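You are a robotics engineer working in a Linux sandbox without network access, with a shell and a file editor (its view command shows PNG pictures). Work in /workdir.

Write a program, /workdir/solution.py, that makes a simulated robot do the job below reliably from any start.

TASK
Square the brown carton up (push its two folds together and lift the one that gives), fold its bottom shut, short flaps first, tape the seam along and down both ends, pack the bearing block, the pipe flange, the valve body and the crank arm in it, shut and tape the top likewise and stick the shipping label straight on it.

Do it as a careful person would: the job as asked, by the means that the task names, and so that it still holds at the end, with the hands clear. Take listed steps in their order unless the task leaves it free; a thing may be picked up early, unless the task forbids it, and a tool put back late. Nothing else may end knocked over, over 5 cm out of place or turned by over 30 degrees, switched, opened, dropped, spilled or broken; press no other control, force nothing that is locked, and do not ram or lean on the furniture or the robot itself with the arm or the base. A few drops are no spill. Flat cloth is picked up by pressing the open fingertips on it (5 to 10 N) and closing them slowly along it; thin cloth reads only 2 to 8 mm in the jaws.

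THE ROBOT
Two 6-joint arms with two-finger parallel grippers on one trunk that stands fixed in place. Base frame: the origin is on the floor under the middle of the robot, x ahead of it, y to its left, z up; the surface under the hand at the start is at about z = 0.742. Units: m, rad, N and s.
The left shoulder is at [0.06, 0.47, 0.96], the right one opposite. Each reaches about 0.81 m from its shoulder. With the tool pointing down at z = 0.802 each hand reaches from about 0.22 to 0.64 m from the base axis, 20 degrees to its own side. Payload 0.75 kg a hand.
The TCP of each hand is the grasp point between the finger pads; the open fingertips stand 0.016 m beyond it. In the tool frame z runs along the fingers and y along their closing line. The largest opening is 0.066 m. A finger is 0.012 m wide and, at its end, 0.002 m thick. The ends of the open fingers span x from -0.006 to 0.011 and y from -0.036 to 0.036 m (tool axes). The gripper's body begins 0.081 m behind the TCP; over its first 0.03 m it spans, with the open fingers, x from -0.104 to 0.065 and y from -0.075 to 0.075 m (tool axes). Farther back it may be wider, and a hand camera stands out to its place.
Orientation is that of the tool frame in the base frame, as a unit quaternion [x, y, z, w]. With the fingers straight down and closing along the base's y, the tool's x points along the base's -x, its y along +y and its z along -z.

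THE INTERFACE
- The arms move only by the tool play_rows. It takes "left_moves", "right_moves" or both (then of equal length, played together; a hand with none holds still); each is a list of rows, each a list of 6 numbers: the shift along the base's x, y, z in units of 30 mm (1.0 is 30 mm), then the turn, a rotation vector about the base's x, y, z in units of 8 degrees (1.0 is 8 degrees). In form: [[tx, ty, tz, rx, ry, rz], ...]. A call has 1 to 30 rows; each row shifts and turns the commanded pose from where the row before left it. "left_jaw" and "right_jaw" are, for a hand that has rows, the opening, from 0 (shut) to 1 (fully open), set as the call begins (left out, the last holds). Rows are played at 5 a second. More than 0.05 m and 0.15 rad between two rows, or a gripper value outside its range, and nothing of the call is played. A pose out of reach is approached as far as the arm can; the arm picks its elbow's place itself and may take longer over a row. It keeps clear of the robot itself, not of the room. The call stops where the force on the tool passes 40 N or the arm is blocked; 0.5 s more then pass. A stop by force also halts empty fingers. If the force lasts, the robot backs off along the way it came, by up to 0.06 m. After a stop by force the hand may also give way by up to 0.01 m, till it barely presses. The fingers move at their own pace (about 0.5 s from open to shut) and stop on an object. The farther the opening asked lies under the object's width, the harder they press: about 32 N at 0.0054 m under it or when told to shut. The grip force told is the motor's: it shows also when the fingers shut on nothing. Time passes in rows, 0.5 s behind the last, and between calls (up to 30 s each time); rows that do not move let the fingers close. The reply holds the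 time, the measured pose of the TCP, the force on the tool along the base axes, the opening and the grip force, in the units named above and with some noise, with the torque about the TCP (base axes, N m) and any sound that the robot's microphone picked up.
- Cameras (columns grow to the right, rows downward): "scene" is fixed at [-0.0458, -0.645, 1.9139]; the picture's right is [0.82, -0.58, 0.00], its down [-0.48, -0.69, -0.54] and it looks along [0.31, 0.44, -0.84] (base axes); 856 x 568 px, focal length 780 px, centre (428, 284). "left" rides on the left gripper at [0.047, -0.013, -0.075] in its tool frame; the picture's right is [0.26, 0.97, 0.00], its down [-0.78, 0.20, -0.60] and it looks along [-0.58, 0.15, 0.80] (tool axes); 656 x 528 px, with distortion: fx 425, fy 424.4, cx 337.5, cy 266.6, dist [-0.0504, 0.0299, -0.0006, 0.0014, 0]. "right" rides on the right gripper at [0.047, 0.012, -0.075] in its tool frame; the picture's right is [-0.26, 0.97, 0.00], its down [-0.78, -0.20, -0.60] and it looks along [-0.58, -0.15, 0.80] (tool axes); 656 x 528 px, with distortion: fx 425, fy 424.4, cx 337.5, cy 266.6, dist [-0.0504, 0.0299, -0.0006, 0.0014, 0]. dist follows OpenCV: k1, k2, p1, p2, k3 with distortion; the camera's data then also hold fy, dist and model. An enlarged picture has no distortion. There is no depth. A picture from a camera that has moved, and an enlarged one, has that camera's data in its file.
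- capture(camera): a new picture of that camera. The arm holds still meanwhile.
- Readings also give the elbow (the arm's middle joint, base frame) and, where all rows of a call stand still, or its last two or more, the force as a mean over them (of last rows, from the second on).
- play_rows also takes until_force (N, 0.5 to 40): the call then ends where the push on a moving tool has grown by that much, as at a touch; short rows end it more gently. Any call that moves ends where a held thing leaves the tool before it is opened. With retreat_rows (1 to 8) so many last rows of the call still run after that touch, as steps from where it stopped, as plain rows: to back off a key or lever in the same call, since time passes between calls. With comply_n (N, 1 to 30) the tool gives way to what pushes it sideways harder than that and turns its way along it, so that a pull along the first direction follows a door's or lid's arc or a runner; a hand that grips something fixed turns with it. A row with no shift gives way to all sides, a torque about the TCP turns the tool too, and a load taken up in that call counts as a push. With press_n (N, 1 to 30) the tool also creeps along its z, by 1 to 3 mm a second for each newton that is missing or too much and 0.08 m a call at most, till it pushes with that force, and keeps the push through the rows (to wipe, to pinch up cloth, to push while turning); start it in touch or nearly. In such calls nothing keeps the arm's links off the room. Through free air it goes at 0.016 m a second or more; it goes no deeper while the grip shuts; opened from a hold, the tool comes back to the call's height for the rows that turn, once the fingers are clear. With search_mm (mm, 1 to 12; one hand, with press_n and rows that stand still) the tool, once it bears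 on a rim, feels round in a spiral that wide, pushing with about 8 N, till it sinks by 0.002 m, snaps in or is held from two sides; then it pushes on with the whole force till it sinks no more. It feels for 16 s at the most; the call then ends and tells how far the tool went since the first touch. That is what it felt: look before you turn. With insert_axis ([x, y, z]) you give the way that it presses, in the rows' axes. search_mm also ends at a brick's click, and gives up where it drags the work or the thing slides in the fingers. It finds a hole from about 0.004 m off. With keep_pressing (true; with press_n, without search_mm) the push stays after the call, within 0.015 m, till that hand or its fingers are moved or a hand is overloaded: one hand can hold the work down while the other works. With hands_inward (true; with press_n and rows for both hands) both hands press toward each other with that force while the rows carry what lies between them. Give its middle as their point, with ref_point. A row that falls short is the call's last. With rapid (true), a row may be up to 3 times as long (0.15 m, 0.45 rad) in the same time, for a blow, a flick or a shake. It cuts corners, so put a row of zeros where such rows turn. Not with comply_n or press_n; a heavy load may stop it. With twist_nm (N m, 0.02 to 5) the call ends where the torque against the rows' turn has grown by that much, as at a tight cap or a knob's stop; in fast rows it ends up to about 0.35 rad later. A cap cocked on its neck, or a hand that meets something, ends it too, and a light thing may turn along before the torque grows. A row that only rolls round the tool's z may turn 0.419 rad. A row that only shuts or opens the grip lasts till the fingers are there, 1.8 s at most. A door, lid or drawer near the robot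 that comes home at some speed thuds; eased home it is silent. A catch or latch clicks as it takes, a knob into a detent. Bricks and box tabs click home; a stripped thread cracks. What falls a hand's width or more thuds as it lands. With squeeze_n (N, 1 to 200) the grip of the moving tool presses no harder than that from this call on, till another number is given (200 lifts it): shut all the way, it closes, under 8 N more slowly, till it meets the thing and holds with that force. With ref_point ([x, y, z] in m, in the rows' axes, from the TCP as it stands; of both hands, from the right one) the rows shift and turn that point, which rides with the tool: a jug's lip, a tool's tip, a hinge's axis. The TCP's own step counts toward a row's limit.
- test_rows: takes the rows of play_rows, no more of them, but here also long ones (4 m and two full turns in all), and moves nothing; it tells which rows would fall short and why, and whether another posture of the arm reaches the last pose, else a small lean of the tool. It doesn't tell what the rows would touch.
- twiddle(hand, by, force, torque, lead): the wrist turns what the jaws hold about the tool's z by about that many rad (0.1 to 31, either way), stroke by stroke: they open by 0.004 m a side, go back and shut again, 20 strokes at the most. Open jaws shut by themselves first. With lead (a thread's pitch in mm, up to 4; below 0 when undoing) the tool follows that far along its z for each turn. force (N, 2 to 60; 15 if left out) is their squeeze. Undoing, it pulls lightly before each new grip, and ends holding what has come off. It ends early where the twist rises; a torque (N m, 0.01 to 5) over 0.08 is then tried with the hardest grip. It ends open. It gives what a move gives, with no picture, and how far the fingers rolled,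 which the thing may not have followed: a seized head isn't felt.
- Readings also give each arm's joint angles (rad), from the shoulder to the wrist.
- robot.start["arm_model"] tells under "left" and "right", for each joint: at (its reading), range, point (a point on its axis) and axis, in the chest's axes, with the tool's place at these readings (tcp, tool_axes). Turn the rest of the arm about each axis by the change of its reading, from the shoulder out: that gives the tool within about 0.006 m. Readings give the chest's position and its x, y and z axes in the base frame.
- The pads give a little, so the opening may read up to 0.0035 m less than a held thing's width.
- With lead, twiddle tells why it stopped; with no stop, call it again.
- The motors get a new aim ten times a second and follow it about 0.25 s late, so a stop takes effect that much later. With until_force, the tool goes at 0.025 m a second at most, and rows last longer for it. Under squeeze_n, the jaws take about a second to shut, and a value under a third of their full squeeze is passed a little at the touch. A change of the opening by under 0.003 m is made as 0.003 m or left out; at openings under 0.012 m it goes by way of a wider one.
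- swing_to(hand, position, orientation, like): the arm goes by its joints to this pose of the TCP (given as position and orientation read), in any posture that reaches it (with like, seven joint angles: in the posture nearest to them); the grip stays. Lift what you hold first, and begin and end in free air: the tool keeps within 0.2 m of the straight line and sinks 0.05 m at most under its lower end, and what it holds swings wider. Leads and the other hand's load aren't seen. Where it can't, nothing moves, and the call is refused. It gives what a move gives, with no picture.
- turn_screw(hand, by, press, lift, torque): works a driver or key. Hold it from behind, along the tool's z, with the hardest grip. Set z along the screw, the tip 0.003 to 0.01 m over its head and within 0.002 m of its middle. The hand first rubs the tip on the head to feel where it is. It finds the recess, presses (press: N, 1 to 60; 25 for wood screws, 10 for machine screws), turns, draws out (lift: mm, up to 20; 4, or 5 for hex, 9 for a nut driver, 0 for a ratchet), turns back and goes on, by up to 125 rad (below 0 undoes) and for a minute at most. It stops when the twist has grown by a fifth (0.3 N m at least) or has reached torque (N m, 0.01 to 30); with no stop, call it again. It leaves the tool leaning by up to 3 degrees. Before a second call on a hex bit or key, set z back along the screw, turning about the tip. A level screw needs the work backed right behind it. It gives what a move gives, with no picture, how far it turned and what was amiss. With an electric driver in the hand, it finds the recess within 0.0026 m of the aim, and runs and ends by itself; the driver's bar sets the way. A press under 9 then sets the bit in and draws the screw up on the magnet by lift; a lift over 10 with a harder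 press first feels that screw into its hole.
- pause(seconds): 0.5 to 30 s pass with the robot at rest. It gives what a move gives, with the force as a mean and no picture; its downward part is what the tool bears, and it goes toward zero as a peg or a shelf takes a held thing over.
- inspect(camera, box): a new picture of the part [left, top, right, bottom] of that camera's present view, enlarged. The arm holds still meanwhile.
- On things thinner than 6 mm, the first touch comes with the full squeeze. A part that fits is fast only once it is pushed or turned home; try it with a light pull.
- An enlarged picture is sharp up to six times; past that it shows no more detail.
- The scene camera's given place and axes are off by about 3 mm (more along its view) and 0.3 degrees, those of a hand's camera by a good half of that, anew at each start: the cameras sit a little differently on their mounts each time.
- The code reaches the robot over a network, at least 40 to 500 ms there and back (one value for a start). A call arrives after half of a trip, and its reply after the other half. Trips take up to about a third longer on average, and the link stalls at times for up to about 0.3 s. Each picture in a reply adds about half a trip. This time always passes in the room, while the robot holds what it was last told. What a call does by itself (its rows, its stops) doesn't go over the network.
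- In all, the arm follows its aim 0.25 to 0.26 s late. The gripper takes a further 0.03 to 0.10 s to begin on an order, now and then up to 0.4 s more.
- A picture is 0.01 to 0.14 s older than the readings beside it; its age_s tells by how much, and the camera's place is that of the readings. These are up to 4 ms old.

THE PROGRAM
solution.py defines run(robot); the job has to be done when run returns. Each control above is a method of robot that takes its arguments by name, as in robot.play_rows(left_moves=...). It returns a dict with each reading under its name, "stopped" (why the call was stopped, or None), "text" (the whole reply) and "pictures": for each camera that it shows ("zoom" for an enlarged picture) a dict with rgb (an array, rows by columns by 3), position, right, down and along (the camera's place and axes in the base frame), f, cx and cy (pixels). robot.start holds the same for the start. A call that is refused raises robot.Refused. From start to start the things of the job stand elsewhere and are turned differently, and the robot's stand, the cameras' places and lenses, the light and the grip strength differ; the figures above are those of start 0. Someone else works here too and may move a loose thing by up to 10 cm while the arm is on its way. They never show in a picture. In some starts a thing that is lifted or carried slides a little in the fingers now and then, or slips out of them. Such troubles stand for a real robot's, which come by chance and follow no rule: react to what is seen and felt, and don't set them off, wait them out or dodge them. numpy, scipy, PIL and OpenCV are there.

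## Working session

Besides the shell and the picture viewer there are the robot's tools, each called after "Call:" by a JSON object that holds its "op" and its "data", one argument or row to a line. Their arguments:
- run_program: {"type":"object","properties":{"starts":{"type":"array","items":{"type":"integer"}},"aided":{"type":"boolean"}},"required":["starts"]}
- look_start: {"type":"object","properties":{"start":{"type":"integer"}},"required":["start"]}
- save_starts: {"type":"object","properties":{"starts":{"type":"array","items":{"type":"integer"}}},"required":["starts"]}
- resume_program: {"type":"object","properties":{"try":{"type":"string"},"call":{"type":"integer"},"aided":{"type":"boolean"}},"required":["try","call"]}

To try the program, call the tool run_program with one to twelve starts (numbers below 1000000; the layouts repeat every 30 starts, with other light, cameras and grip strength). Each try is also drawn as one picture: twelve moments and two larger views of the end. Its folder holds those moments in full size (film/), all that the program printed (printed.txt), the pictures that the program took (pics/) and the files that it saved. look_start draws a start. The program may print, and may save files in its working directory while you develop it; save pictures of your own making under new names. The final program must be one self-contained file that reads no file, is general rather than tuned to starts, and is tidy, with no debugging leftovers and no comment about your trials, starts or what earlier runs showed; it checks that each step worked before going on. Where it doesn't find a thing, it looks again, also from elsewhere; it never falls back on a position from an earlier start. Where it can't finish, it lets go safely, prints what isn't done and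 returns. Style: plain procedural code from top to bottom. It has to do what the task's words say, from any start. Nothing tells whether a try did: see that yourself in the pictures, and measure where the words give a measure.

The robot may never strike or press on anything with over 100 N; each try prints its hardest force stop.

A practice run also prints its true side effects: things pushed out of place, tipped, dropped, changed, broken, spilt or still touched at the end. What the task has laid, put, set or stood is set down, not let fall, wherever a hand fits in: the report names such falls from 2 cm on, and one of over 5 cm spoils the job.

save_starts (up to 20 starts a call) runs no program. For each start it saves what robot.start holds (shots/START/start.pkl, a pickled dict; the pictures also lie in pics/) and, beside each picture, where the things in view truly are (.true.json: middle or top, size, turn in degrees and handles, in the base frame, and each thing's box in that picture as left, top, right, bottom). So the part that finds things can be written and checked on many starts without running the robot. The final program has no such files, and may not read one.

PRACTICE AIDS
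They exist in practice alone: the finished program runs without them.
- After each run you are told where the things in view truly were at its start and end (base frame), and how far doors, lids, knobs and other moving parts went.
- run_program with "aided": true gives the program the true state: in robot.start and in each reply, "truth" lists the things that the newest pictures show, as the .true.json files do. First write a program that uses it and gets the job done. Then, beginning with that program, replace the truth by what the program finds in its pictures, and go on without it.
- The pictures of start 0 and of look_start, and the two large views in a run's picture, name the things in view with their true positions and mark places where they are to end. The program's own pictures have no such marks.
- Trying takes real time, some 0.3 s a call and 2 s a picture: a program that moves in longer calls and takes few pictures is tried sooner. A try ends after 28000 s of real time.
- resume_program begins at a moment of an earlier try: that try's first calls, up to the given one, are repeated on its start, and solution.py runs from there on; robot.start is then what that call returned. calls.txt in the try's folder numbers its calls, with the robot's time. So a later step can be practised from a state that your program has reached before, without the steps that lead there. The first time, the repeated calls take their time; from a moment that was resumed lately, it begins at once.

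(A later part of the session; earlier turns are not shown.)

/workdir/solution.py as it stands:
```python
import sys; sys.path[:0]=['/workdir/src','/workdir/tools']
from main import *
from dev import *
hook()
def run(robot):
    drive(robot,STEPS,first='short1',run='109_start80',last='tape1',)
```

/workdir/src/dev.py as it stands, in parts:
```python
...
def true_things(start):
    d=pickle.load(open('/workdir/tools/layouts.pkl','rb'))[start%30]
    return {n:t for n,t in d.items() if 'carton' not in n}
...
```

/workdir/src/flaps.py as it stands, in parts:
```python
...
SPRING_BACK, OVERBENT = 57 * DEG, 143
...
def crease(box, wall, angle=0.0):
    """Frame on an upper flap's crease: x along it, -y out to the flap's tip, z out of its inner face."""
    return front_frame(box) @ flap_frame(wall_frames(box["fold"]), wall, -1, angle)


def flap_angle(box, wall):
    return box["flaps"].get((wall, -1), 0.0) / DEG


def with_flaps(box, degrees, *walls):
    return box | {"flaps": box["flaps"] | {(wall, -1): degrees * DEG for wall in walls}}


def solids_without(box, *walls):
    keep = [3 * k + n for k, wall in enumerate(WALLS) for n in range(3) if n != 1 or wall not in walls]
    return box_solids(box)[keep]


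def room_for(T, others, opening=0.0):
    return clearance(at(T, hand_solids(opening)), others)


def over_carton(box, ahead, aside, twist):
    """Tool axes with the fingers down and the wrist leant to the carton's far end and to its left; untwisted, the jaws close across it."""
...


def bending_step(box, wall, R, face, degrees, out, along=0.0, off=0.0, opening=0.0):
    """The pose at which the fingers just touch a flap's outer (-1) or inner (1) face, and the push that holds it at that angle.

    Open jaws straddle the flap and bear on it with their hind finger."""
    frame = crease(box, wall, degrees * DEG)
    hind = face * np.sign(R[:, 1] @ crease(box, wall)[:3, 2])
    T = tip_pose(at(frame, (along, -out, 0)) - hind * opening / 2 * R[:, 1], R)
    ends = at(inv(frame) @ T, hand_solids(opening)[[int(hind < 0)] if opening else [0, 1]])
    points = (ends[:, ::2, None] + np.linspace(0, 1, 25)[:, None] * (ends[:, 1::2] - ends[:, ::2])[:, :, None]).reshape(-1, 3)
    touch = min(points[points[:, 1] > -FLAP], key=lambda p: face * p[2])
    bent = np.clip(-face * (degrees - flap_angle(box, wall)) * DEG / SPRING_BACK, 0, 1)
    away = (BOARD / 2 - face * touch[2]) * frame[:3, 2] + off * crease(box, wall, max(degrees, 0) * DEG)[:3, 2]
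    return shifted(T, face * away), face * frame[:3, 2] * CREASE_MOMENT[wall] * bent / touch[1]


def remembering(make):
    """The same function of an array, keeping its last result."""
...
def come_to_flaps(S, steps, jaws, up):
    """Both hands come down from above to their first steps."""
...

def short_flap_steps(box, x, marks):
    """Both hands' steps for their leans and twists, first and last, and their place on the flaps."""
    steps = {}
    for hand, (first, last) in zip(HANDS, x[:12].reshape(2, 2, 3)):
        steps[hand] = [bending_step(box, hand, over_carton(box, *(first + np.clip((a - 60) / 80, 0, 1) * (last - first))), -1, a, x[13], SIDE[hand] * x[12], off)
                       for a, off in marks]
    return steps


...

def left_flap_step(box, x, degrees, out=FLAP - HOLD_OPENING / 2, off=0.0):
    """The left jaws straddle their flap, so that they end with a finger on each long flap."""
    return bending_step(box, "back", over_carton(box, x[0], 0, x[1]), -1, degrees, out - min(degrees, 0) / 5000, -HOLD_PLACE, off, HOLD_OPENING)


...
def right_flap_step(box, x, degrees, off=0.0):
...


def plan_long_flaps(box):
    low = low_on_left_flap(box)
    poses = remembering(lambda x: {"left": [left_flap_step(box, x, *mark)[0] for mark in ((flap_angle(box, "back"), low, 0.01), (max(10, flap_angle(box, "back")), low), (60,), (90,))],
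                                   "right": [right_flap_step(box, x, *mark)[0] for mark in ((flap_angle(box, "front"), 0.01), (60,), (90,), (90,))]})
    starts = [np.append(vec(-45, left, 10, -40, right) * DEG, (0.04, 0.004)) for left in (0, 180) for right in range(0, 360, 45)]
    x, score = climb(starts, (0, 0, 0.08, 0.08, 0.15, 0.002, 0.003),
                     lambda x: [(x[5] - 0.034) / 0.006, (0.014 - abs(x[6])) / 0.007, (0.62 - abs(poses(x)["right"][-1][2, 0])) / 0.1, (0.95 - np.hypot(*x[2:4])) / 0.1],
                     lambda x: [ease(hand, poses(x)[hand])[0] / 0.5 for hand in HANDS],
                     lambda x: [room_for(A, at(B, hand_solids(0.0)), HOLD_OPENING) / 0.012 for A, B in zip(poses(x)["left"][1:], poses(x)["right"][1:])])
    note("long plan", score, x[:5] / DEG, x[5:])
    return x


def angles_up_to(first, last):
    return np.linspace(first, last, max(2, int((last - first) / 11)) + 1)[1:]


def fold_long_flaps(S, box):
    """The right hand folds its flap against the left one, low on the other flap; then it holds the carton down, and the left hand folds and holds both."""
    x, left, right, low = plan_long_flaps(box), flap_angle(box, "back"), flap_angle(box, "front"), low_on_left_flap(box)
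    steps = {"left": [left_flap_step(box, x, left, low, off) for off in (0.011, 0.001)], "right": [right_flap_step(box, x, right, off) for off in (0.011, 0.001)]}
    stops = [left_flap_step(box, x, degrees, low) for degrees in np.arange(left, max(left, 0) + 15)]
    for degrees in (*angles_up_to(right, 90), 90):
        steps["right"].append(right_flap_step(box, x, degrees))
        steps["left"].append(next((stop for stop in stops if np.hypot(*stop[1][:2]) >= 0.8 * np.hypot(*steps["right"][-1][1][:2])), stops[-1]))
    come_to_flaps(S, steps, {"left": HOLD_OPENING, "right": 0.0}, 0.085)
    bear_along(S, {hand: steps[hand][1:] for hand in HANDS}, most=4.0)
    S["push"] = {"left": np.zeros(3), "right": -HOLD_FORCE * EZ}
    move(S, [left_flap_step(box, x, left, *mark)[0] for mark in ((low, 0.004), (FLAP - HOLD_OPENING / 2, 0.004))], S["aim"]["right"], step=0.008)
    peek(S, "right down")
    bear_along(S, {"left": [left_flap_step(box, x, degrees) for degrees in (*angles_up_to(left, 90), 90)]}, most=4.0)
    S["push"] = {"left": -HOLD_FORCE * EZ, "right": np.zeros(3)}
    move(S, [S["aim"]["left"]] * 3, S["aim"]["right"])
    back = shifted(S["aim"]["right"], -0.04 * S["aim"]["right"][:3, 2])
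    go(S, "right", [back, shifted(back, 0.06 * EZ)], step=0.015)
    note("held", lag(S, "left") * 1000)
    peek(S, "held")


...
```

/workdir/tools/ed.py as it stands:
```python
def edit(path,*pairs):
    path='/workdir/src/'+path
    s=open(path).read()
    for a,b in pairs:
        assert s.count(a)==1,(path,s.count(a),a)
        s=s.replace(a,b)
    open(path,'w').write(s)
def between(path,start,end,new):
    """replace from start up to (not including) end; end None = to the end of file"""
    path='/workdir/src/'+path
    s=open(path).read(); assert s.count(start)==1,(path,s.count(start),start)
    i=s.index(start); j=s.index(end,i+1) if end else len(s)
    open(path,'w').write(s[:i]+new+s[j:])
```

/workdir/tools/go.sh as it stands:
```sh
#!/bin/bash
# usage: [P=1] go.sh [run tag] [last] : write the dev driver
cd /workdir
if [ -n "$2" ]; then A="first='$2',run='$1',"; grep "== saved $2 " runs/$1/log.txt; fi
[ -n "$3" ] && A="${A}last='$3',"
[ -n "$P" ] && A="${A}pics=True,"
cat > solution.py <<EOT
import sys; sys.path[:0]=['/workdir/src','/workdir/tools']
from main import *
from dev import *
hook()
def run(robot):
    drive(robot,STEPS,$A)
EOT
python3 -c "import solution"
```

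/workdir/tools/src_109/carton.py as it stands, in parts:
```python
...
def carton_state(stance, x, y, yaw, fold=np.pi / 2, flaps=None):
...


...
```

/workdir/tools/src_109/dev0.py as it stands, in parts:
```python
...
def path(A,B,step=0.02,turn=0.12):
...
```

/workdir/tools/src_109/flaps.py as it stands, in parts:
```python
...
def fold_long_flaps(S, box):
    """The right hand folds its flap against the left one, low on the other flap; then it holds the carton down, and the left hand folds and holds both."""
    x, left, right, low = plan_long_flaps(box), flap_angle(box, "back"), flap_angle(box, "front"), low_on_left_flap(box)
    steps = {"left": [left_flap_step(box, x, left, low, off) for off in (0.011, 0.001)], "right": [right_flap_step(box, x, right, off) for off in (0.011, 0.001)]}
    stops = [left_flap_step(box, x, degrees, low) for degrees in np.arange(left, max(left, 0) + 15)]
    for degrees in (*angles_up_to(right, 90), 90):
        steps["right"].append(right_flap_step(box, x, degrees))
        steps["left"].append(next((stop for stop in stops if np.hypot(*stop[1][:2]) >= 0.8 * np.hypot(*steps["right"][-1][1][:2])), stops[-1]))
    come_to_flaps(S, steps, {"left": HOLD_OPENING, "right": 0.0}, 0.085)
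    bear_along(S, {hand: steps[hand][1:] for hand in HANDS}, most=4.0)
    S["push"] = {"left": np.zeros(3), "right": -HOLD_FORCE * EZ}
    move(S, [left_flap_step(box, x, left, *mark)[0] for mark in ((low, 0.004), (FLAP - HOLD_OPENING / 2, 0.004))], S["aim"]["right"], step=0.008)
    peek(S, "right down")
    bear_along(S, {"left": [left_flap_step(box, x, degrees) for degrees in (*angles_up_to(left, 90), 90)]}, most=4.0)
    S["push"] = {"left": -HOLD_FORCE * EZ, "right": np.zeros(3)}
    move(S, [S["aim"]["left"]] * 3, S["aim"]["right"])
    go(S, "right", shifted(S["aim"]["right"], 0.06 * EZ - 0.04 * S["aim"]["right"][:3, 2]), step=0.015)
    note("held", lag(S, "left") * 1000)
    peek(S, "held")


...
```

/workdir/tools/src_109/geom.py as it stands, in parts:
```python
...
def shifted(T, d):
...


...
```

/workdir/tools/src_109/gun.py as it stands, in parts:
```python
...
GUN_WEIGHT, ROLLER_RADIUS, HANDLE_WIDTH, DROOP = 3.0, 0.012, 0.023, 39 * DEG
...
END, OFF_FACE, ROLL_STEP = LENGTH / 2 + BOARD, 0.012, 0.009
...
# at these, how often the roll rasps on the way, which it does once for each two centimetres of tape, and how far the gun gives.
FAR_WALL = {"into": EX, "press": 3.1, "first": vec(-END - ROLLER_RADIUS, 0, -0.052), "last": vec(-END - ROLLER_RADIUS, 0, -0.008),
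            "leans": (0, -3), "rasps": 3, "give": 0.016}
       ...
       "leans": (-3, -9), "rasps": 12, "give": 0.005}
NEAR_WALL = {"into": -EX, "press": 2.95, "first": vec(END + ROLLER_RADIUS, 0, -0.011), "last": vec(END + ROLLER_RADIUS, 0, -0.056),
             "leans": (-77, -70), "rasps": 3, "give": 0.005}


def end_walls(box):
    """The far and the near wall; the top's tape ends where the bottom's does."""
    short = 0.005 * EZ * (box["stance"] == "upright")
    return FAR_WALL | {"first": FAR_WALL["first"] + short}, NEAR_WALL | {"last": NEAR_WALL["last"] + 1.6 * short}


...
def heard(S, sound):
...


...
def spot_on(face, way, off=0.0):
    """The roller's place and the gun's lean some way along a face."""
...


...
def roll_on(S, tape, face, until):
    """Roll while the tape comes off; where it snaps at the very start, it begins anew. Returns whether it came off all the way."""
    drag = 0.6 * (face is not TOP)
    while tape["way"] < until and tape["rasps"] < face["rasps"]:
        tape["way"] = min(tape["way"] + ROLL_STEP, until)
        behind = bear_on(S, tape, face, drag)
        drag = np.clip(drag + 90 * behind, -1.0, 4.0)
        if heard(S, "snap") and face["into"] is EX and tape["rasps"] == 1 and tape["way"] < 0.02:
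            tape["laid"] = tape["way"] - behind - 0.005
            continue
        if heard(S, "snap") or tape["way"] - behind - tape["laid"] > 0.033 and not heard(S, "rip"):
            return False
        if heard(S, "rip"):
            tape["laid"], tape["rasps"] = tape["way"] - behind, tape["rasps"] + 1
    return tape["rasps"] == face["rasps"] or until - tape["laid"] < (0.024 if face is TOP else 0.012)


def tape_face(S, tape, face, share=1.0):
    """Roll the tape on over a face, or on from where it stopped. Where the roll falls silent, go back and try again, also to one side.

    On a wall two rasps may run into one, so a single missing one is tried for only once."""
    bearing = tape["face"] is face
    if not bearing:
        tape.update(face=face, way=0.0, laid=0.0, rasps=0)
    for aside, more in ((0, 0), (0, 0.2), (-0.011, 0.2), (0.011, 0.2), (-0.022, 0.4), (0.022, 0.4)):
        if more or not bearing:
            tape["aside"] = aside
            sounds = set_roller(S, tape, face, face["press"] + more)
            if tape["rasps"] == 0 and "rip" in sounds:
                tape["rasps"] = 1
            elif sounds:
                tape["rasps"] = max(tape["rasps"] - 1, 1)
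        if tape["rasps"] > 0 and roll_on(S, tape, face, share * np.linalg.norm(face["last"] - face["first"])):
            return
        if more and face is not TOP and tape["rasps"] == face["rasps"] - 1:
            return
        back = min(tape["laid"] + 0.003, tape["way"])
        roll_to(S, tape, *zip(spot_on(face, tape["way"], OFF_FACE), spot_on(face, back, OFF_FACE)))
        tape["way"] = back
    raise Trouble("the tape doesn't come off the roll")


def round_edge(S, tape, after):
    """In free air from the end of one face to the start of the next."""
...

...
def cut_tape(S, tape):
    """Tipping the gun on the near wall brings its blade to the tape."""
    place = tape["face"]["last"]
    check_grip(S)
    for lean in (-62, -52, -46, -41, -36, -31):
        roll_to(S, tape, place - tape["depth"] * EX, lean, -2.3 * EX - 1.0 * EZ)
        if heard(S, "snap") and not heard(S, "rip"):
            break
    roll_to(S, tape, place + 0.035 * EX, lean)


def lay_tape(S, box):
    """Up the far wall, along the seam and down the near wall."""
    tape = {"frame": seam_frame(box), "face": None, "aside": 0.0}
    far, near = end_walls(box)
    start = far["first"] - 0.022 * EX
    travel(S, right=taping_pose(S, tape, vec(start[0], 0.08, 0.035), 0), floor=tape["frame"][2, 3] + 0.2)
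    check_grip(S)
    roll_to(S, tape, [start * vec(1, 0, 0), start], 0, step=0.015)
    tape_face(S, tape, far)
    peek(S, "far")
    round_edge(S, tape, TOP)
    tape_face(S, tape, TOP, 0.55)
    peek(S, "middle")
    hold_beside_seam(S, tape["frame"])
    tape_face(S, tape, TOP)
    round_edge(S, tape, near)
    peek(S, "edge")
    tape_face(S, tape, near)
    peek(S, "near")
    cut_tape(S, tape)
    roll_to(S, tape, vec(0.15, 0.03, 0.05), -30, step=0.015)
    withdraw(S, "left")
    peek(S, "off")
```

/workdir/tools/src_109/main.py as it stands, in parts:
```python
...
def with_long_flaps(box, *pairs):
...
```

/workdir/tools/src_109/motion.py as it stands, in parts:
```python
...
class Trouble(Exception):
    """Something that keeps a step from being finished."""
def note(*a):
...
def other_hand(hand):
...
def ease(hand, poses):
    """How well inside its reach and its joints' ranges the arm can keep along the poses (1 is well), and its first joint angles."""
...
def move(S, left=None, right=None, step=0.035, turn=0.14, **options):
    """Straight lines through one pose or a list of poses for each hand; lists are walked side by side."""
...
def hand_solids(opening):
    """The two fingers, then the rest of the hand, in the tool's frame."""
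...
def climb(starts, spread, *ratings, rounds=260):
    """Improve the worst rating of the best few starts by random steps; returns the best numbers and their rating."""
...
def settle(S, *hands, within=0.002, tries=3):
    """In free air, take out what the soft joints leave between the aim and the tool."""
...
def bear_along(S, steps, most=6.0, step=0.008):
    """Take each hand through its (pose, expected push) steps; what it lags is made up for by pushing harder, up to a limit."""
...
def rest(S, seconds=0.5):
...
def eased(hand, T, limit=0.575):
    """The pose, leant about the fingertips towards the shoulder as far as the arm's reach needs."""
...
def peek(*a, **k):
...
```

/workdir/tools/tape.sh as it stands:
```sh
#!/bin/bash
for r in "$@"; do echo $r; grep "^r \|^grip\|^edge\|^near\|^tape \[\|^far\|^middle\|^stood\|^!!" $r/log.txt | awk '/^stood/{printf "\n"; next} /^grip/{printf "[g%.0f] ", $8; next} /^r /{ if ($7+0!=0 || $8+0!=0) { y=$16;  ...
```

```bash
cd /workdir; cat > /tmp/e.py <<'EOF'
import sys; sys.path.insert(0,'/workdir/tools')
from ed import *
edit('flaps.py',('''    back = shifted(S["aim"]["right"], -0.04 * S["aim"]["right"][:3, 2])
    go(S, "right", [back, shifted(back, 0.06 * EZ)], step=0.015)
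''','''    go(S, "right", shifted(S["aim"]["right"], 0.06 * EZ - 0.04 * S["aim"]["right"][:3, 2]), step=0.015)
'''),
('''                     lambda x: [(x[5] - 0.034) / 0.006, (0.014 - abs(x[6])) / 0.007, (0.62 - abs(poses(x)["right"][-1][2, 0])) / 0.1, (0.95 - np.hypot(*x[2:4])) / 0.1],
''','''                     lambda x: [(x[5] - 0.034) / 0.006, (0.014 - abs(x[6])) / 0.007, (0.95 - np.hypot(*x[2:4])) / 0.1],
                     lambda x: (vec(0.62, 0.68) - abs(poses(x)["right"][-1][2, :2])) / (0.1, 0.04),
'''),
('''def bending_step(box, wall, R, face, degrees, out, along=0.0, off=0.0, opening=0.0):''','''def bending_step(box, wall, R, face, degrees, out, along=0.0, off=0.0, opening=0.0, length=FLAP):'''),
('points[points[:, 1] > -FLAP]','points[points[:, 1] > -length]'))
between('flaps.py','def short_flap_steps','def left_flap_step','''def short_flap_axes(box, x, hand, degrees):
    """x holds each hand's first and last lean and twist, then the hands' place along the flaps and up them."""
    first, last = x[:12].reshape(2, 2, 3)[HANDS.index(hand)]
    return over_carton(box, *(first + np.clip((degrees - 60) / 80, 0, 1) * (last - first)))


def short_flap_steps(box, x, marks):
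    return {hand: [bending_step(box, hand, short_flap_axes(box, x, hand, degrees), -1, degrees, x[13], SIDE[hand] * x[12], off) for degrees, off in marks]
            for hand in HANDS}


def end_stop(box, x, hand, off):
    """The fingers stand against an end wall, just under its crease."""
    return bending_step(box, hand, short_flap_axes(box, x, hand, 0), -1, 0, -0.012, SIDE[hand] * x[12], off, length=0.0)[0]


def plan_short_flaps(box):
    others, angles = solids_without(box, "left", "right"), (0, 50, 80, 110, OVERBENT)
    poses = remembering(lambda x: {hand: [T for T, _ in steps] for hand, steps in short_flap_steps(box, x, [(a, 0.0) for a in angles]).items()})
    stops = remembering(lambda x: {hand: [end_stop(box, x, hand, 0.012)] * (box["stance"] == "bottom up") for hand in HANDS})

    def gripping(x):
        normals = np.abs([crease(box, hand, angles[k] * DEG)[:3, 2] @ poses(x)[hand][k][:3, :3] for hand in HANDS for k in (2, 4)])
        return [(x[13] - 0.03) / 0.004, (0.05 - x[13]) / 0.004, (0.6 - normals[:, 0].max()) / 0.1, (0.85 - normals[:, 1].max()) / 0.08,
                (0.6 - np.abs(np.diff(x[:12].reshape(2, 2, 3), axis=1)).max()) / 0.1]

    starts = [np.append(vec(*turns) * DEG, (along, 0.035)) for *turns, along in (
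        (-25, 9, 288, 0, 13, 265, 3, 3, 274, -2, 14, 273, 0.034), (-28, 5, 92, -1, -7, 92, -8, -10, 91, 0, -8, 86, -0.011),
        (-25, 1, 248, 0, -3, 271, 8, -17, 67, -1, -9, 88, 0.022), (-23, 0, 274, 1, 3, 269, 4, -19, 289, 0, -6, 269, 0.037))]
    x, score = climb(starts, [0.06, 0.06, 0.12] * 4 + [0.006, 0.002], gripping,
                     lambda x: [ease(hand, stops(x)[hand] + poses(x)[hand])[0] / 0.5 for hand in HANDS],
                     lambda x: [room_for(T, others) / 0.008 for hand in HANDS for T in stops(x)[hand] + poses(x)[hand][2:]],
                     lambda x: [room_for(A, at(B, hand_solids(0.0))) / 0.015 for A, B in zip(poses(x)["left"][1:], poses(x)["right"][1:])])
    note("short plan", score, x[:12] / DEG, x[12:])
    return x


def angles_up_to(first, last):
    return np.linspace(first, last, max(2, int((last - first) / 11)) + 1)[1:]


def crease_short_flap(S, box, x, hand, first):
    """One hand bends its flap over and lets it spring back, while the other keeps the light carton from sliding."""
    other, marks = other_hand(hand), [(first, 0.003)] + [(degrees, 0.0) for degrees in angles_up_to(first, 95)]
    steps = {hand: short_flap_steps(box, x, marks + marks[-2::-2] + [(first, 0.018)])[hand]}
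    steps[other] = [(end_stop(box, x, other, 0.001), -0.8 * push * (1, 1, 0)) for _, push in steps[hand]]
    go(S, other, end_stop(box, x, other, 0.014), step=0.015)
    settle(S, other)
    bear_along(S, steps, most=4.0)
    peek(S, "creased")
    S["push"] = {hand: np.zeros(3) for hand in HANDS}
    move(S, **{hand: steps[hand][-1][0], other: [end_stop(box, x, other, 0.014), short_flap_steps(box, x, [(first, 0.018)])[other][0][0]]}, step=0.015)
    settle(S, *HANDS)
    return with_flaps(box, max(95 - SPRING_BACK / DEG, flap_angle(box, hand)), hand)


def fold_short_flaps(S, box):
    """The hands fold a short flap each, against one another, and bend it far in, since it springs back."""
    x, first = plan_short_flaps(box), min(0.0, *(flap_angle(box, hand) for hand in HANDS))
    come_to_flaps(S, short_flap_steps(box, x, [(first, 0.018)]), {hand: 0.0 for hand in HANDS}, 0.085)
    for hand in HANDS[::-1]:
        if box["stance"] == "bottom up" and flap_angle(box, hand) < 25:
            box = crease_short_flap(S, box, x, hand, first)
    bear_along(S, short_flap_steps(box, x, [(first, 0.003)] + [(degrees, 0.0) for degrees in (*angles_up_to(first, OVERBENT), *[OVERBENT] * 3)]))
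    peek(S, "bent")
    behind = max(np.linalg.norm(lag(S, hand)[:3]) for hand in HANDS)
    note("bent", [(S["push"][hand], lag(S, hand)[:3] * 1000) for hand in HANDS])
    rest(S, 10)
    steps = short_flap_steps(with_flaps(box, 85, *HANDS), x, [(125, 0.0), (108, 0.0), (90, 0.002), (75, 0.01)])
    bear_along(S, steps, most=0.0)
    move(S, *(eased(hand, shifted(S["aim"][hand], 0.10 * EZ), 0.59) for hand in HANDS), step=0.02)
    peek(S, "free")
    if behind > 0.016:
        raise Trouble("the fingers didn't get down into the carton")


''')
edit('flaps.py',('''def angles_up_to(first, last):
    return np.linspace(first, last, max(2, int((last - first) / 11)) + 1)[1:]


def fold_long_flaps''','''def fold_long_flaps'''))
edit('gun.py',('''"first": vec(-END - ROLLER_RADIUS, 0, -0.052)''','''"first": vec(-END - ROLLER_RADIUS, 0, -0.0465)'''),
('''"last": vec(END + ROLLER_RADIUS, 0, -0.056),
             "leans": (-77, -70), "rasps": 3, "give": 0.005}


def end_walls(box):
    """The far and the near wall; the top's tape ends where the bottom's does."""
    short = 0.005 * EZ * (box["stance"] == "upright")
    return FAR_WALL | {"first": FAR_WALL["first"] + short}, NEAR_WALL | {"last": NEAR_WALL["last"] + 1.6 * short}
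''','''"last": vec(END + ROLLER_RADIUS, 0, -0.060),
             "leans": (-77, -69), "rasps": 3, "give": 0.005}
'''),
('''    """Roll while the tape comes off; where it snaps at the very start, it begins anew. Returns whether it came off all the way."""''',
'''    """Roll while the tape comes off, and return whether it did all the way. At the foot of a wall it may snap on the other seam's tape."""'''),
('''        if heard(S, "snap") and face["into"] is EX and tape["rasps"] == 1 and tape["way"] < 0.02:
            tape["laid"] = tape["way"] - behind - 0.005
            continue
''','''        if heard(S, "snap") and face is FAR_WALL and tape["rasps"] == 1 and tape["way"] < 0.02:
            tape["laid"] = tape["way"] - behind - 0.005
            continue
        if heard(S, "snap") and heard(S, "rip") and face is NEAR_WALL and tape["way"] > 0.04:
            return True
'''),
('''        back = min(tape["laid"] + 0.003, tape["way"])
''','''        back = tape["laid"] + 0.003
'''),
('''    place = tape["face"]["last"]
''','''    place = spot_on(NEAR_WALL, np.clip(tape["way"], 0.037, 0.045))[0]
'''),
('''    far, near = end_walls(box)
    start = far["first"] - 0.022 * EX''','''    start = FAR_WALL["first"] - 0.022 * EX'''),
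('tape_face(S, tape, far)','tape_face(S, tape, FAR_WALL)'),('round_edge(S, tape, near)','round_edge(S, tape, NEAR_WALL)'),('tape_face(S, tape, near)','tape_face(S, tape, NEAR_WALL)'))
EOF
python3 /tmp/e.py; cat > /tmp/a.py <<'EOF'
import sys,time; sys.path[:0]=['/workdir/src','/workdir/tools']
from main import *
import flaps
np.set_printoptions(precision=1,suppress=True,linewidth=200)
flaps.note=lambda *a: print('   ',a[0],round(a[1],2),a[2],a[3]*1000)
for st,pl in (('bottom up',(.36,-.06,62)),('bottom up',(.41,-.06,62)),('bottom up',(.44,-.09,55)),('bottom up',(.38,-.03,72)),('upright',(.35,-.033,64.8)),('upright',(.407,-.036,69.5)),('upright',(.34,-.01,57)),('upright',(.42,-.05,60))):
    box=carton_state(st,pl[0],pl[1],pl[2]*DEG,flaps={k:SHUT for k in FLAP_KEYS[4:] if st=='upright'})
    print(st,pl); t=time.time()
    if st!='upright': plan_short_flaps(box)
    b=with_long_flaps(with_flaps(box,86,*HANDS),(5,5))[0]; x=plan_long_flaps(b); print('    xz,yz',right_flap_step(b,x,90)[0][2,:2]*100,time.time()-t)
EOF
python3 /tmp/a.py
```

```text
bottom up (0.36, -0.06, 62)
    short plan 0.66 [-21.7   5.2 281.7   1.8  13.4 266.3  10.9   7.7 268.4  -1.5  11.2 272.7] [33.4 33.7]
    long plan 1.01 [-45.  180.   14.7 -34.7 193.1] [41.5  3.7]
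    xz,yz [-10.4 -60.3] 6.2601916790008545
bottom up (0.41, -0.06, 62)
    short plan 0.48 [-29.2   5.4  81.1   0.2  -6.9  92.  -15.3 -10.4  91.   -0.8  -8.4  88.3] [-10.3  33.2]
    long plan 1.0 [-45.  180.   15.3 -34.5 198.7] [40.5  5. ]
    xz,yz [ -5.5 -61. ] 6.563381910324097
bottom up (0.44, -0.09, 55)
    short plan 0.31 [-23.2   8.6 296.8   0.   24.6 266.    4.8   1.3 271.8  -4.4  14.1 272.3] [35.4 35.4]
    long plan 1.01 [-45.  180.   14.7 -34.7 193.1] [41.5  3.7]
    xz,yz [-10.4 -60.3] 6.4222235679626465
bottom up (0.38, -0.03, 72)
    short plan 0.46 [-27.5   6.5  80.    0.7  -9.9  95.  -18.5 -12.6  80.7  -1.   -8.1  87.8] [-15.4  32.7]
    long plan 1.02 [-45.  180.   15.4 -33.8 193.1] [41.   5.4]
    xz,yz [-11.9 -59.2] 6.351626634597778
upright (0.35, -0.033, 64.8)
    long plan 0.72 [-45.  180.   20.5 -41.  160.4] [39.3  7.8]
    xz,yz [-51.7 -49.8] 0.6939711570739746
upright (0.407, -0.036, 69.5)
    long plan 0.73 [-45.  180.   22.9 -39.7 165.3] [39.5  7.9]
    xz,yz [-50.4 -51. ] 0.7248556613922119
upright (0.34, -0.01, 57)
    long plan 0.74 [-45.  180.   25.2 -36.7 177.5] [39.5  7.8]
    xz,yz [-42.2 -56. ] 0.7445700168609619
upright (0.42, -0.05, 60)
    long plan 0.73 [-45.  180.   24.8 -38.1 170.5] [39.4  7.8]
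    xz,yz [-48.2 -52.5] 0.7188634872436523
```

```bash
cd /workdir; sed -i 's/(vec(0.62, 0.68) - abs/(vec(0.40, 0.695) - abs/' src/flaps.py; sed -i "s/if st!='upright': plan_short_flaps(box)/pass/" /tmp/a.py; python3 /tmp/a.py
```

```text
bottom up (0.36, -0.06, 62)
    long plan 1.0 [-45.  180.   15.6 -36.  196.3] [40.3  4.4]
    xz,yz [ -7.9 -62.7] 0.28078365325927734
bottom up (0.41, -0.06, 62)
    long plan 1.0 [-45.  180.   18.8 -33.9 196.3] [40.5  4.4]
    xz,yz [-13.9 -61.1] 0.305772066116333
bottom up (0.44, -0.09, 55)
    long plan 1.01 [-45.  180.   18.8 -33.9 196.3] [40.5  4.4]
    xz,yz [-13.9 -61.1] 0.2988109588623047
bottom up (0.38, -0.03, 72)
    long plan 1.01 [-45.  180.   16.3 -33.9 192.9] [40.8  4.8]
    xz,yz [-13.5 -59.5] 0.297088623046875
upright (0.35, -0.033, 64.8)
    long plan 0.88 [-45.  180.   13.2 -34.  191.5] [40.6  6.4]
    xz,yz [ -9.9 -58.7] 0.8470108509063721
upright (0.407, -0.036, 69.5)
    long plan 0.9 [-45.  180.   25.6 -27.4  43.6] [40.4  6.6]
    xz,yz [-0.5 60.9] 1.5535519123077393
upright (0.34, -0.01, 57)
    long plan 1.01 [-45.  180.   18.  -32.6 193.2] [40.5  5.8]
    xz,yz [-16.3 -58.3] 0.29690003395080566
upright (0.42, -0.05, 60)
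    long plan 0.9 [-45.  180.   25.6 -27.4  43.6] [40.4  6.6]
    xz,yz [-0.5 60.9] 1.5212397575378418
```

```bash
cd /workdir
tools/go.sh 109_start85 up tape1
```

```text
== saved up call 178 t 340.4
```

Call:
{"op": "resume_program", "data": {
  "try": "109_start85",
  "call": 178,
  "aided": true
}}

```text
start 85: the program ran to its end; ended at 707 s after 230 calls; force stops 0; side effects: none; picture: runs/112_start85/film.png
truly, at the start (base frame, m): brown carton middle [0.479, 0.001, 0.744], turned -112.0 degrees; bearing block middle [0.445, 0.236, 0.754], turned 96.0 degrees; brown carton inside top [0.437, 0.018, 0.82], turned -112.0 degrees; pipe flange middle [0.337, -0.276, 0.757], turned -30.0 degrees; valve body middle [0.386, 0.436, 0.757], turned 145.0 degrees; crank arm middle [0.349, -0.431, 0.752], turned -71.0 degrees; shipping label middle [0.58, 0.254, 0.815], turned -91.0 degrees; brown carton back bottom flap middle [0.341, -0.105, 0.753], turned to 0.0 degrees (shut 90.0, open 0.0); brown carton back wall middle [0.423, -0.138, 0.753], turned to 178.0 degrees (shut 90.0, open 0.0); brown carton front bottom flap middle [0.396, 0.034, 0.744], turned to 0.0 degrees (shut 90.0, open 0.0); brown carton back top flap middle [0.506, -0.171, 0.753], turned to 0.0 degrees (shut 90.0, open 0.0); brown carton left bottom flap middle [0.413, 0.065, 0.75], turned to 0.0 degrees (shut 90.0, open 0.0); brown carton left wall middle [0.492, 0.034, 0.75], turned to 2.0 degrees (shut 90.0, open 0.0); brown carton front top flap middle [0.561, -0.031, 0.744], turned to 0.0 degrees (shut 90.0, open 0.0); brown carton left top flap middle [0.571, 0.003, 0.75], turned to 0.0 degrees (shut 90.0, open 0.0); label feeder middle [0.606, 0.253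, 0.777], turned -91.0 degrees
truly, at the end (base frame, m): brown carton middle [0.45, 0.011, 0.868], turned 148.0 degrees; bearing block middle [0.445, 0.236, 0.754], turned 96.0 degrees; brown carton inside top [0.41, -0.054, 0.913], turned 148.0 degrees; pipe flange middle [0.337, -0.276, 0.757], turned -30.0 degrees; valve body middle [0.386, 0.436, 0.757], turned 145.0 degrees; crank arm middle [0.349, -0.431, 0.752], turned -71.0 degrees; shipping label middle [0.58, 0.254, 0.815], turned -91.0 degrees; brown carton right bottom flap middle [0.346, -0.015, 0.913], turned to 92.9 degrees (shut 90.0, open 0.0); brown carton right wall middle [0.314, 0.005, 0.868], turned to 89.6 degrees (shut 90.0, open 0.0); brown carton back bottom flap middle [0.388, -0.086, 0.919], turned to 90.2 degrees (shut 90.0, open 0.0); brown carton front bottom flap middle [0.43, -0.021, 0.919], turned to 90.5 degrees (shut 90.0, open 0.0); brown carton right top flap middle [0.314, 0.005, 0.784], turned to -0.0 degrees (shut 90.0, open 0.0); brown carton back wall middle [0.368, -0.119, 0.868], turned to 90.4 degrees (shut 90.0, open 0.0); brown carton left bottom flap middle [0.472, -0.093, 0.913], turned to 93.8 degrees (shut 90.0, open 0.0); brown carton back top flap middle [0.369, -0.118, 0.78], turned to 1.0 degrees (shut 90.0, open 0.0); brown carton front top flap middle [0.45, 0.011, 0.78], turned to 1.0 degrees (shut 90.0, open 0.0)
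truly, parts that move: brown carton back bottom flap turns from 90 (shut) to 0 (open) degrees: 0 at the start, -0.3 to 90.6 on the way, 90.2 at the end; brown carton back wall turns from 90 (shut) to 0 (open) degrees: 178 at the start, 45.3 to 178 on the way, 90.4 at the end; brown carton front bottom flap turns from 90 (shut) to 0 (open) degrees: 0 at the start, -0.9 to 90.5 on the way, 90.5 at the end; brown carton back top flap turns from 90 (shut) to 0 (open) degrees: 0 at the start, -0.1 to 3.6 on the way, 1 at the end; brown carton left bottom flap turns from 90 (shut) to 0 (open) degrees: 0 at the start, 0 to 156.1 on the way, 93.8 at the end; brown carton left wall turns from 90 (shut) to 0 (open) degrees: 2 at the start, 2 to 134.7 on the way, 89.6 at the end; brown carton front top flap turns from 90 (shut) to 0 (open) degrees: 0 at the start, -1.6 to 1.8 on the way, 1 at the end; brown carton left top flap turns from 90 (shut) to 0 (open) degrees: 0 at the start, 0 to 0 on the way, 0 at the end
```

```bash
cd /workdir; sed -n '1,/== saved short1/p' runs/112_start85/log.txt | cut -c1-175; tools/tape.sh runs/112_start85
```

```text
short plan 0.4194 [-29.0468, 1.3549, 94.4244, 0.0046, -6.587, 91.843, -11.4907, -12.0946, 88.5347, -1.2947, -9.6168, 86.5974] [-0.0145, 0.0332]
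above [0.445, 0.007, 0.868] 153.0 90 lw=90
start [0.445, 0.007, 0.868] 153.0 90 lw=90
bear 0 L 0.0 0.0 0.0 | 0.1 1.4 -0.4 R 0.0 0.0 0.0 | -1.1 -0.9 1.1 [0.446, 0.006, 0.868] 153.0 90 lw=89
bear 1 L 0.2 0.2 0.0 | 0.5 1.6 0.2 R -0.7 -0.1 0.2 | -4.7 4.3 0.6 [0.449, 0.004, 0.871] 152.0 90 lbf=9 lw=87
bear 2 L 0.5 0.3 0.2 | 1.4 0.7 0.4 R -1.8 0.4 0.1 | -4.1 3.2 -1.0 [0.451, 0.002, 0.873] 152.0 91 lbf=20 lw=84
bear 3 L 2.0 -0.3 0.3 | 1.2 0.7 0.4 R -4.0 1.5 -1.6 | -2.7 3.6 1.2 [0.451, 0.001, 0.874] 151.0 91 lbf=32 lw=84
bear 4 L 2.3 -0.4 0.4 | 1.1 0.8 0.3 R -4.5 2.0 -2.8 | -7.0 7.6 -0.1 [0.45, 0.001, 0.872] 151.0 91 lbf=34 lw=86
bear 5 L 2.3 -0.2 0.5 | 1.4 0.9 0.4 R -5.0 2.5 -4.4 | -7.2 8.7 3.2 [0.444, 0.003, 0.868] 151.0 90 lbf=46 lw=90
bear 6 L 1.7 0.3 0.6 | 0.3 1.4 0.3 R -4.7 2.8 -4.1 | 15.3 -12.6 4.3 [0.445, 0.004, 0.869] 151.0 90 lbf=81 lw=90
bear 7 L 0.8 1.1 0.8 | -4.5 -0.8 -0.3 R -1.9 1.4 -3.6 | 14.4 -13.5 1.3 [0.45, 0.003, 0.868] 150.0 90 lbf=85 lw=90
bear 8 L -0.7 1.7 0.8 | -4.6 -2.6 0.4 R 0.6 -0.1 -3.4 | 0.4 -1.5 0.2 [0.465, -0.008, 0.868] 149.0 90 lbf=92 lw=90
bear 9 L -0.4 1.1 0.9 | -4.7 -1.3 -0.2 R -0.5 0.2 -3.3 | 0.8 -1.2 6.0 [0.466, -0.008, 0.868] 148.0 90 lbf=90 lw=90
bear 10 L 0.6 0.3 1.0 | -4.6 0.2 -1.2 R -2.7 0.9 -1.4 | 12.8 -11.6 4.4 [0.458, -0.002, 0.868] 149.0 90 lbf=75 lw=89
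bear 11 L -0.2 0.7 0.9 | -4.7 0.1 -1.2 R -1.4 0.2 1.7 | 6.9 -7.7 -1.6 [0.458, -0.002, 0.868] 149.0 90 lbf=52 lw=89
bear 12 L -2.6 2.0 0.8 | 0.8 2.1 -1.3 R 1.4 -1.5 3.1 | -10.4 9.9 -4.7 [0.458, -0.002, 0.868] 149.0 90 lbf=48 lw=89
bear 13 L -2.9 2.5 0.6 | 2.9 2.0 -0.1 R 0.6 -1.0 2.4 | -6.5 6.4 -2.4 [0.458, -0.002, 0.868] 149.0 90 lbf=48 lw=89
creased [0.458, -0.002, 0.868] 149.0 90 lbf=48 lw=89
bear 0 L 0.0 0.0 0.0 | -1.2 -1.3 -0.5 R 0.0 0.0 0.0 | -0.6 -0.3 -1.6 [0.45, 0.002, 0.868] 150.0 90 lbf=48 lw=89
bear 1 L 1.0 -0.8 -0.4 | 2.1 1.0 -0.3 R -0.9 0.4 -0.3 | -0.9 1.0 -1.6 [0.451, 0.0, 0.868] 150.0 90 lbf=48 lw=89 rbf=5
bear 2 L 2.1 -1.2 -1.1 | 4.5 1.6 -1.2 R -1.6 0.9 -0.6 | -2.1 1.6 -2.1 [0.451, -0.001, 0.868] 150.0 90 lbf=48 lw=89 rbf=12
bear 3 L 3.4 -1.7 -2.6 | 4.7 1.5 -2.0 R -2.3 1.3 -1.0 | -2.3 1.8 -2.2 [0.451, -0.001, 0.868] 150.0 90 lbf=48 lw=89 rbf=23
bear 4 L 4.3 -2.0 -4.5 | 2.3 1.3 -2.8 R -2.8 1.5 -1.5 | -2.4 2.2 -2.3 [0.452, -0.001, 0.868] 150.0 90 lbf=48 lw=90 rbf=38
bear 5 L 4.5 -1.9 -6.6 | -1.2 -0.4 -1.4 R -2.8 1.6 -1.9 | -1.9 2.2 -2.7 [0.452, 0.001, 0.868] 149.0 90 lbf=48 lw=91 rbf=57
bear 6 L 3.7 -1.7 -8.4 | -2.2 -0.5 0.4 R -2.3 1.7 -2.5 | -2.4 1.7 -2.8 [0.453, 0.001, 0.868] 149.0 90 lbf=48 lw=91 rbf=73
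bear 7 L 2.2 -0.9 -8.4 | -1.5 -0.8 1.0 R -1.6 1.2 -3.0 | -0.9 2.8 -2.6 [0.452, 0.001, 0.868] 148.0 90 lbf=48 lw=91 rbf=87
bear 8 L 0.8 -0.3 -8.1 | -0.2 -1.1 0.3 R -0.4 1.2 -3.6 | -0.6 2.0 -2.7 [0.452, 0.001, 0.869] 149.0 90 lbf=48 lw=90 rbf=98
bear 9 L 2.1 -1.1 -8.1 | -2.9 -3.6 10.8 R -1.1 1.8 -3.7 | 0.7 -1.6 -2.8 [0.453, 0.004, 0.868] 148.0 90 lbf=48 lw=88 rbf=105
bear 10 L 3.5 -2.1 -4.1 | -8.5 -5.3 7.2 R -2.4 2.4 -3.8 | 8.2 -9.3 -2.7 [0.446, 0.011, 0.868] 149.0 90 lbf=48 lw=87 rbf=81
bear 11 L 2.3 -2.1 0.3 | -5.6 0.4 -3.6 R -1.5 1.7 -3.9 | 8.8 -9.2 -2.7 [0.445, 0.01, 0.868] 149.0 90 lbf=48 lw=87 rbf=54
bear 12 L -0.0 -0.9 1.5 | 0.4 2.7 -5.5 R 0.5 0.5 -3.8 | 5.3 -7.5 -1.9 [0.445, 0.011, 0.868] 149.0 90 lbf=48 lw=87 rbf=54
bear 13 L -1.0 0.0 0.6 | 2.6 1.8 -1.7 R 1.6 -0.5 -3.6 | -1.7 2.7 0.2 [0.445, 0.011, 0.868] 149.0 90 lbf=48 lw=87 rbf=54
creased [0.445, 0.011, 0.868] 149.0 90 lbf=48 lw=87 rbf=54
bear 0 L 0.0 0.0 0.0 | -1.5 -0.7 -0.4 R 0.0 0.0 0.0 | -1.0 0.5 0.8 [0.445, 0.011, 0.868] 149.0 90 lbf=48 lw=87 rbf=54
bear 1 L -0.2 -0.1 -0.1 | 1.0 0.3 0.4 R -0.2 -0.1 0.2 | -0.7 0.3 -0.6 [0.445, 0.011, 0.868] 149.0 90 lbf=48 lw=87 rbf=54
bear 2 L -0.1 -0.0 -0.0 | 0.2 -1.3 0.1 R -0.3 -0.1 0.1 | 1.2 -0.9 -0.3 [0.445, 0.011, 0.868] 149.0 90 lbf=48 lw=87 rbf=54
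bear 3 L 0.1 -0.4 -0.1 | 0.1 -0.5 -0.7 R -0.2 -0.1 0.0 | -1.1 0.8 1.5 [0.445, 0.011, 0.868] 149.0 90 lbf=48 lw=87 rbf=54
bear 4 L 0.5 -0.7 -0.6 | -0.5 0.1 -0.5 R -0.7 0.0 0.0 | 1.7 -0.9 1.4 [0.446, 0.011, 0.868] 149.0 90 lbf=48 lw=87 rbf=56
bear 5 L 1.0 -1.0 -1.7 | 0.5 -0.3 -0.6 R -1.1 0.3 -0.7 | 1.8 -0.8 2.6 [0.447, 0.01, 0.868] 149.0 90 lbf=49 lw=87 rbf=64
bear 6 L 1.4 -1.3 -3.5 | 1.1 0.0 0.1 R -1.0 0.3 -1.3 | 1.0 0.1 2.1 [0.447, 0.01, 0.868] 149.0 90 lbf=60 lw=87 rbf=74
bear 7 L 1.4 -1.2 -4.9 | 1.3 -0.5 2.1 R -0.7 0.2 -2.1 | 1.6 1.3 1.0 [0.447, 0.01, 0.868] 148.0 90 lbf=72 lw=88 rbf=84
bear 8 L 0.8 -1.0 -5.8 | 1.7 -1.4 2.9 R 0.3 0.2 -3.1 | 0.6 0.8 -2.1 [0.447, 0.01, 0.868] 148.0 90 lbf=79 lw=88 rbf=94
bear 9 L 0.0 -0.7 -6.0 | 1.9 -1.0 2.4 R 1.6 -0.0 -5.3 | 0.6 0.3 -1.5 [0.447, 0.01, 0.868] 148.0 90 lbf=94 lw=88 rbf=102
bear 10 L -0.7 -0.5 -5.2 | 2.1 -0.1 0.9 R 2.9 -0.5 -5.3 | -0.3 0.5 -0.3 [0.447, 0.009, 0.868] 149.0 90 lbf=109 lw=87 rbf=108
bear 11 L -1.4 -0.1 -4.5 | 1.7 0.3 0.5 R 3.9 -0.9 -4.8 | -1.8 1.6 1.6 [0.448, 0.009, 0.868] 149.0 90 lbf=126 lw=87 rbf=116
bear 12 L -2.1 0.3 -3.6 | 0.3 1.4 -2.6 R 4.4 -1.3 -3.6 | -2.5 2.6 0.7 [0.448, 0.009, 0.868] 149.0 90 lbf=139 lw=87 rbf=120
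bear 13 L -2.8 0.9 -3.3 | 1.0 0.2 1.1 R 4.8 -1.5 -2.4 | -4.4 4.2 0.7 [0.449, 0.009, 0.868] 149.0 90 lbf=155 lw=87 rbf=134
bear 14 L -2.7 0.9 -3.0 | 1.1 0.2 1.4 R 4.3 -1.2 -2.3 | -4.9 4.4 0.8 [0.449, 0.009, 0.868] 149.0 90 lbf=156 lw=87 rbf=135
bear 15 L -2.6 0.9 -2.7 | 1.3 0.0 1.5 R 3.7 -1.0 -2.0 | -5.2 4.3 0.6 [0.449, 0.009, 0.868] 149.0 90 lbf=156 lw=87 rbf=135
bear 16 L -2.4 0.8 -2.4 | 1.7 0.4 2.2 R 3.0 -0.8 -1.8 | -5.2 4.3 0.5 [0.449, 0.008, 0.868] 149.0 90 lbf=155 lw=87 rbf=137
bent [0.449, 0.008, 0.868] 149.0 90 lbf=155 lw=87 rbf=137
bent [[[-2.396, 0.8126, -2.3779], [1.7083, 0.4429, 2.1734]], [[3.0296, -0.8152, -1.8225], [-5.2483, 4.3443, 0.5107]]]
bear 0 L -2.2 1.2 -3.6 | 6.1 -1.6 6.6 R 2.3 -1.2 -3.7 | -5.5 6.3 6.8 [0.449, 0.007, 0.868] 149.0 90 lbf=145 lw=87 rbf=133
bear 1 L -0.7 0.4 -2.5 | 3.0 -0.7 4.0 R 0.7 -0.4 -2.5 | -2.0 3.7 6.5 [0.449, 0.008, 0.868] 149.0 90 lbf=120 lw=87 rbf=114
bear 2 L 0.0 0.0 -0.6 | -0.7 -1.3 0.9 R -0.0 0.0 -0.5 | -0.1 0.9 3.2 [0.45, 0.008, 0.868] 149.0 90 lbf=94 lw=87 rbf=91
bear 3 L 0.0 -0.0 0.0 | -2.1 -2.0 -0.7 R -0.0 0.0 0.0 | 0.2 1.4 1.6 [0.45, 0.008, 0.868] 149.0 90 lbf=94 lw=87 rbf=84
free [0.45, 0.008, 0.868] 149.0 90 lbf=94 lw=87 rbf=84
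shares [0.85, 0.77, 0.8, 0.73]
carton is bottom up [0.4076, -0.055] [58.8, 87.1, 0.4, 84.9, 0.0, 86.3] 0.85
== saved short1 call 250 t 447.8
runs/112_start85

[g48] [g49] (a0 y-7 x-125 z-46:-44).R.R.R far [g50] (a0 y-6 x-107 z12:11).R.R.R.R.R.R.R. middle .RR.R.R..R edge [g51] (a0 y3 x125 z-11:-16).R..R...[g51] (a0 y4 x125 z-40:-45)......... near [g51] ...S[g51] ################## 
```

```bash
cd /workdir; cat > /tmp/e.py <<'EOF'
import sys; sys.path.insert(0,'/workdir/tools')
from ed import *
edit('flaps.py',('''def short_flap_steps(box, x, marks):
    return {hand: [bending_step(box, hand, short_flap_axes(box, x, hand, degrees), -1, degrees, x[13], SIDE[hand] * x[12], off) for degrees, off in marks]
            for hand in HANDS}
''','''def short_flap_steps(box, x, marks, out=None):
    return {hand: [bending_step(box, hand, short_flap_axes(box, x, hand, degrees), -1, degrees, out or x[13], SIDE[hand] * x[12], off)
                   for degrees, off in marks] for hand in HANDS}
'''))
between('flaps.py','def crease_short_flap','def fold_short_flaps','''def crease_short_flap(S, box, x, hand, first):
    """One hand bends its flap over and lets it spring back, while the other keeps the light carton from sliding."""
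    other, creased = other_hand(hand), with_flaps(box, max(100 - SPRING_BACK / DEG, flap_angle(box, hand)), hand)
    go(S, other, end_stop(box, x, other, 0.014), step=0.015)
    settle(S, other)
    for state, marks, most in ((box, [(first, 0.003)] + [(degrees, 0.0) for degrees in angles_up_to(first, 100)], 2.5),
                               (creased, [(80, 0.0), (60, 0.0), (40, 0.005)], 0.0)):
        steps = [(eased(hand, T, 0.59), push) for T, push in short_flap_steps(state, x, marks, 0.055)[hand]]
        bear_along(S, {hand: steps, other: [(end_stop(box, x, other, 0.001), -0.8 * push * (1, 1, 0)) for _, push in steps]}, most=most)
    peek(S, "creased")
    ready = {hand: steps[0][0] for hand, steps in short_flap_steps(box, x, [(first, 0.018)]).items()}
    move(S, **{hand: ready[hand], other: [end_stop(box, x, other, 0.014), ready[other]]}, step=0.015)
    settle(S, *HANDS)
    return creased


''')
EOF
python3 /tmp/e.py; tools/go.sh 109_start85 up short1
```

```text
== saved up call 178 t 340.4
```

Call:
{"op": "resume_program", "data": {
  "try": "109_start85",
  "call": 178,
  "aided": true
}}

```text
start 85: the program ran to its end; ended at 446 s after 65 calls; force stops 0; side effects: none; picture: runs/113_start85/film.png
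truly, at the start (base frame, m): brown carton middle [0.479, 0.001, 0.744], turned -112.0 degrees; bearing block middle [0.445, 0.236, 0.754], turned 96.0 degrees; brown carton inside top [0.437, 0.018, 0.82], turned -112.0 degrees; pipe flange middle [0.337, -0.276, 0.757], turned -30.0 degrees; valve body middle [0.386, 0.436, 0.757], turned 145.0 degrees; crank arm middle [0.349, -0.431, 0.752], turned -71.0 degrees; shipping label middle [0.58, 0.254, 0.815], turned -91.0 degrees; brown carton back bottom flap middle [0.341, -0.105, 0.753], turned to 0.0 degrees (shut 90.0, open 0.0); brown carton back wall middle [0.423, -0.138, 0.753], turned to 178.0 degrees (shut 90.0, open 0.0); brown carton front bottom flap middle [0.396, 0.034, 0.744], turned to 0.0 degrees (shut 90.0, open 0.0); brown carton back top flap middle [0.506, -0.171, 0.753], turned to 0.0 degrees (shut 90.0, open 0.0); brown carton left bottom flap middle [0.413, 0.065, 0.75], turned to 0.0 degrees (shut 90.0, open 0.0); brown carton left wall middle [0.492, 0.034, 0.75], turned to 2.0 degrees (shut 90.0, open 0.0); brown carton front top flap middle [0.561, -0.031, 0.744], turned to 0.0 degrees (shut 90.0, open 0.0); brown carton left top flap middle [0.571, 0.003, 0.75], turned to 0.0 degrees (shut 90.0, open 0.0); label feeder middle [0.606, 0.253, 0.777], turned -91.0 degrees
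truly, at the end (base frame, m): brown carton middle [0.452, 0.004, 0.868], turned 150.0 degrees; bearing block middle [0.445, 0.236, 0.754], turned 96.0 degrees; brown carton inside top [0.414, -0.063, 0.913], turned 150.0 degrees; valve body middle [0.386, 0.436, 0.757], turned 145.0 degrees; shipping label middle [0.58, 0.254, 0.815], turned -91.0 degrees; brown carton back bottom flap middle [0.372, -0.127, 0.957], turned to 0.4 degrees (shut 90.0, open 0.0); brown carton right bottom flap middle [0.347, -0.026, 0.916], turned to 88.8 degrees (shut 90.0, open 0.0); brown carton front bottom flap middle [0.452, 0.004, 0.957], turned to 0.3 degrees (shut 90.0, open 0.0); brown carton right wall middle [0.315, -0.006, 0.868], turned to 88.2 degrees (shut 90.0, open 0.0); brown carton back wall middle [0.372, -0.127, 0.868], turned to 91.8 degrees (shut 90.0, open 0.0); brown carton left bottom flap middle [0.476, -0.097, 0.918], turned to 86.2 degrees (shut 90.0, open 0.0); brown carton right top flap middle [0.315, -0.006, 0.784], turned to -0.0 degrees (shut 90.0, open 0.0); brown carton left wall middle [0.509, -0.117, 0.868], turned to 88.2 degrees (shut 90.0, open 0.0); brown carton back top flap middle [0.372, -0.127, 0.78], turned to 0.8 degrees (shut 90.0, open 0.0); brown carton front top flap middle [0.451, 0.003, 0.78], turned to 1.1 degrees (shut 90.0, open 0.0); brown carton left top flap middle [0.509, -0.117, 0.784], turned to 0.0 degrees (shut 90.0, open 0.0)
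truly, parts that move: brown carton back bottom flap turns from 90 (shut) to 0 (open) degrees: 0 at the start, 0 to 0.4 on the way, 0.4 at the end; brown carton back wall turns from 90 (shut) to 0 (open) degrees: 178 at the start, 90.4 to 178 on the way, 91.8 at the end; brown carton front bottom flap turns from 90 (shut) to 0 (open) degrees: 0 at the start, 0 to 0.3 on the way, 0.3 at the end; brown carton back top flap turns from 90 (shut) to 0 (open) degrees: 0 at the start, -0.1 to 1.6 on the way, 0.8 at the end; brown carton left bottom flap turns from 90 (shut) to 0 (open) degrees: 0 at the start, 0 to 142 on the way, 86.2 at the end; brown carton left wall turns from 90 (shut) to 0 (open) degrees: 2 at the start, 2 to 89.6 on the way, 88.2 at the end; brown carton front top flap turns from 90 (shut) to 0 (open) degrees: 0 at the start, 0 to 1.5 on the way, 1.1 at the end; brown carton left top flap turns from 90 (shut) to 0 (open) degrees: 0 at the start, 0 to 0 on the way, 0 at the end
```

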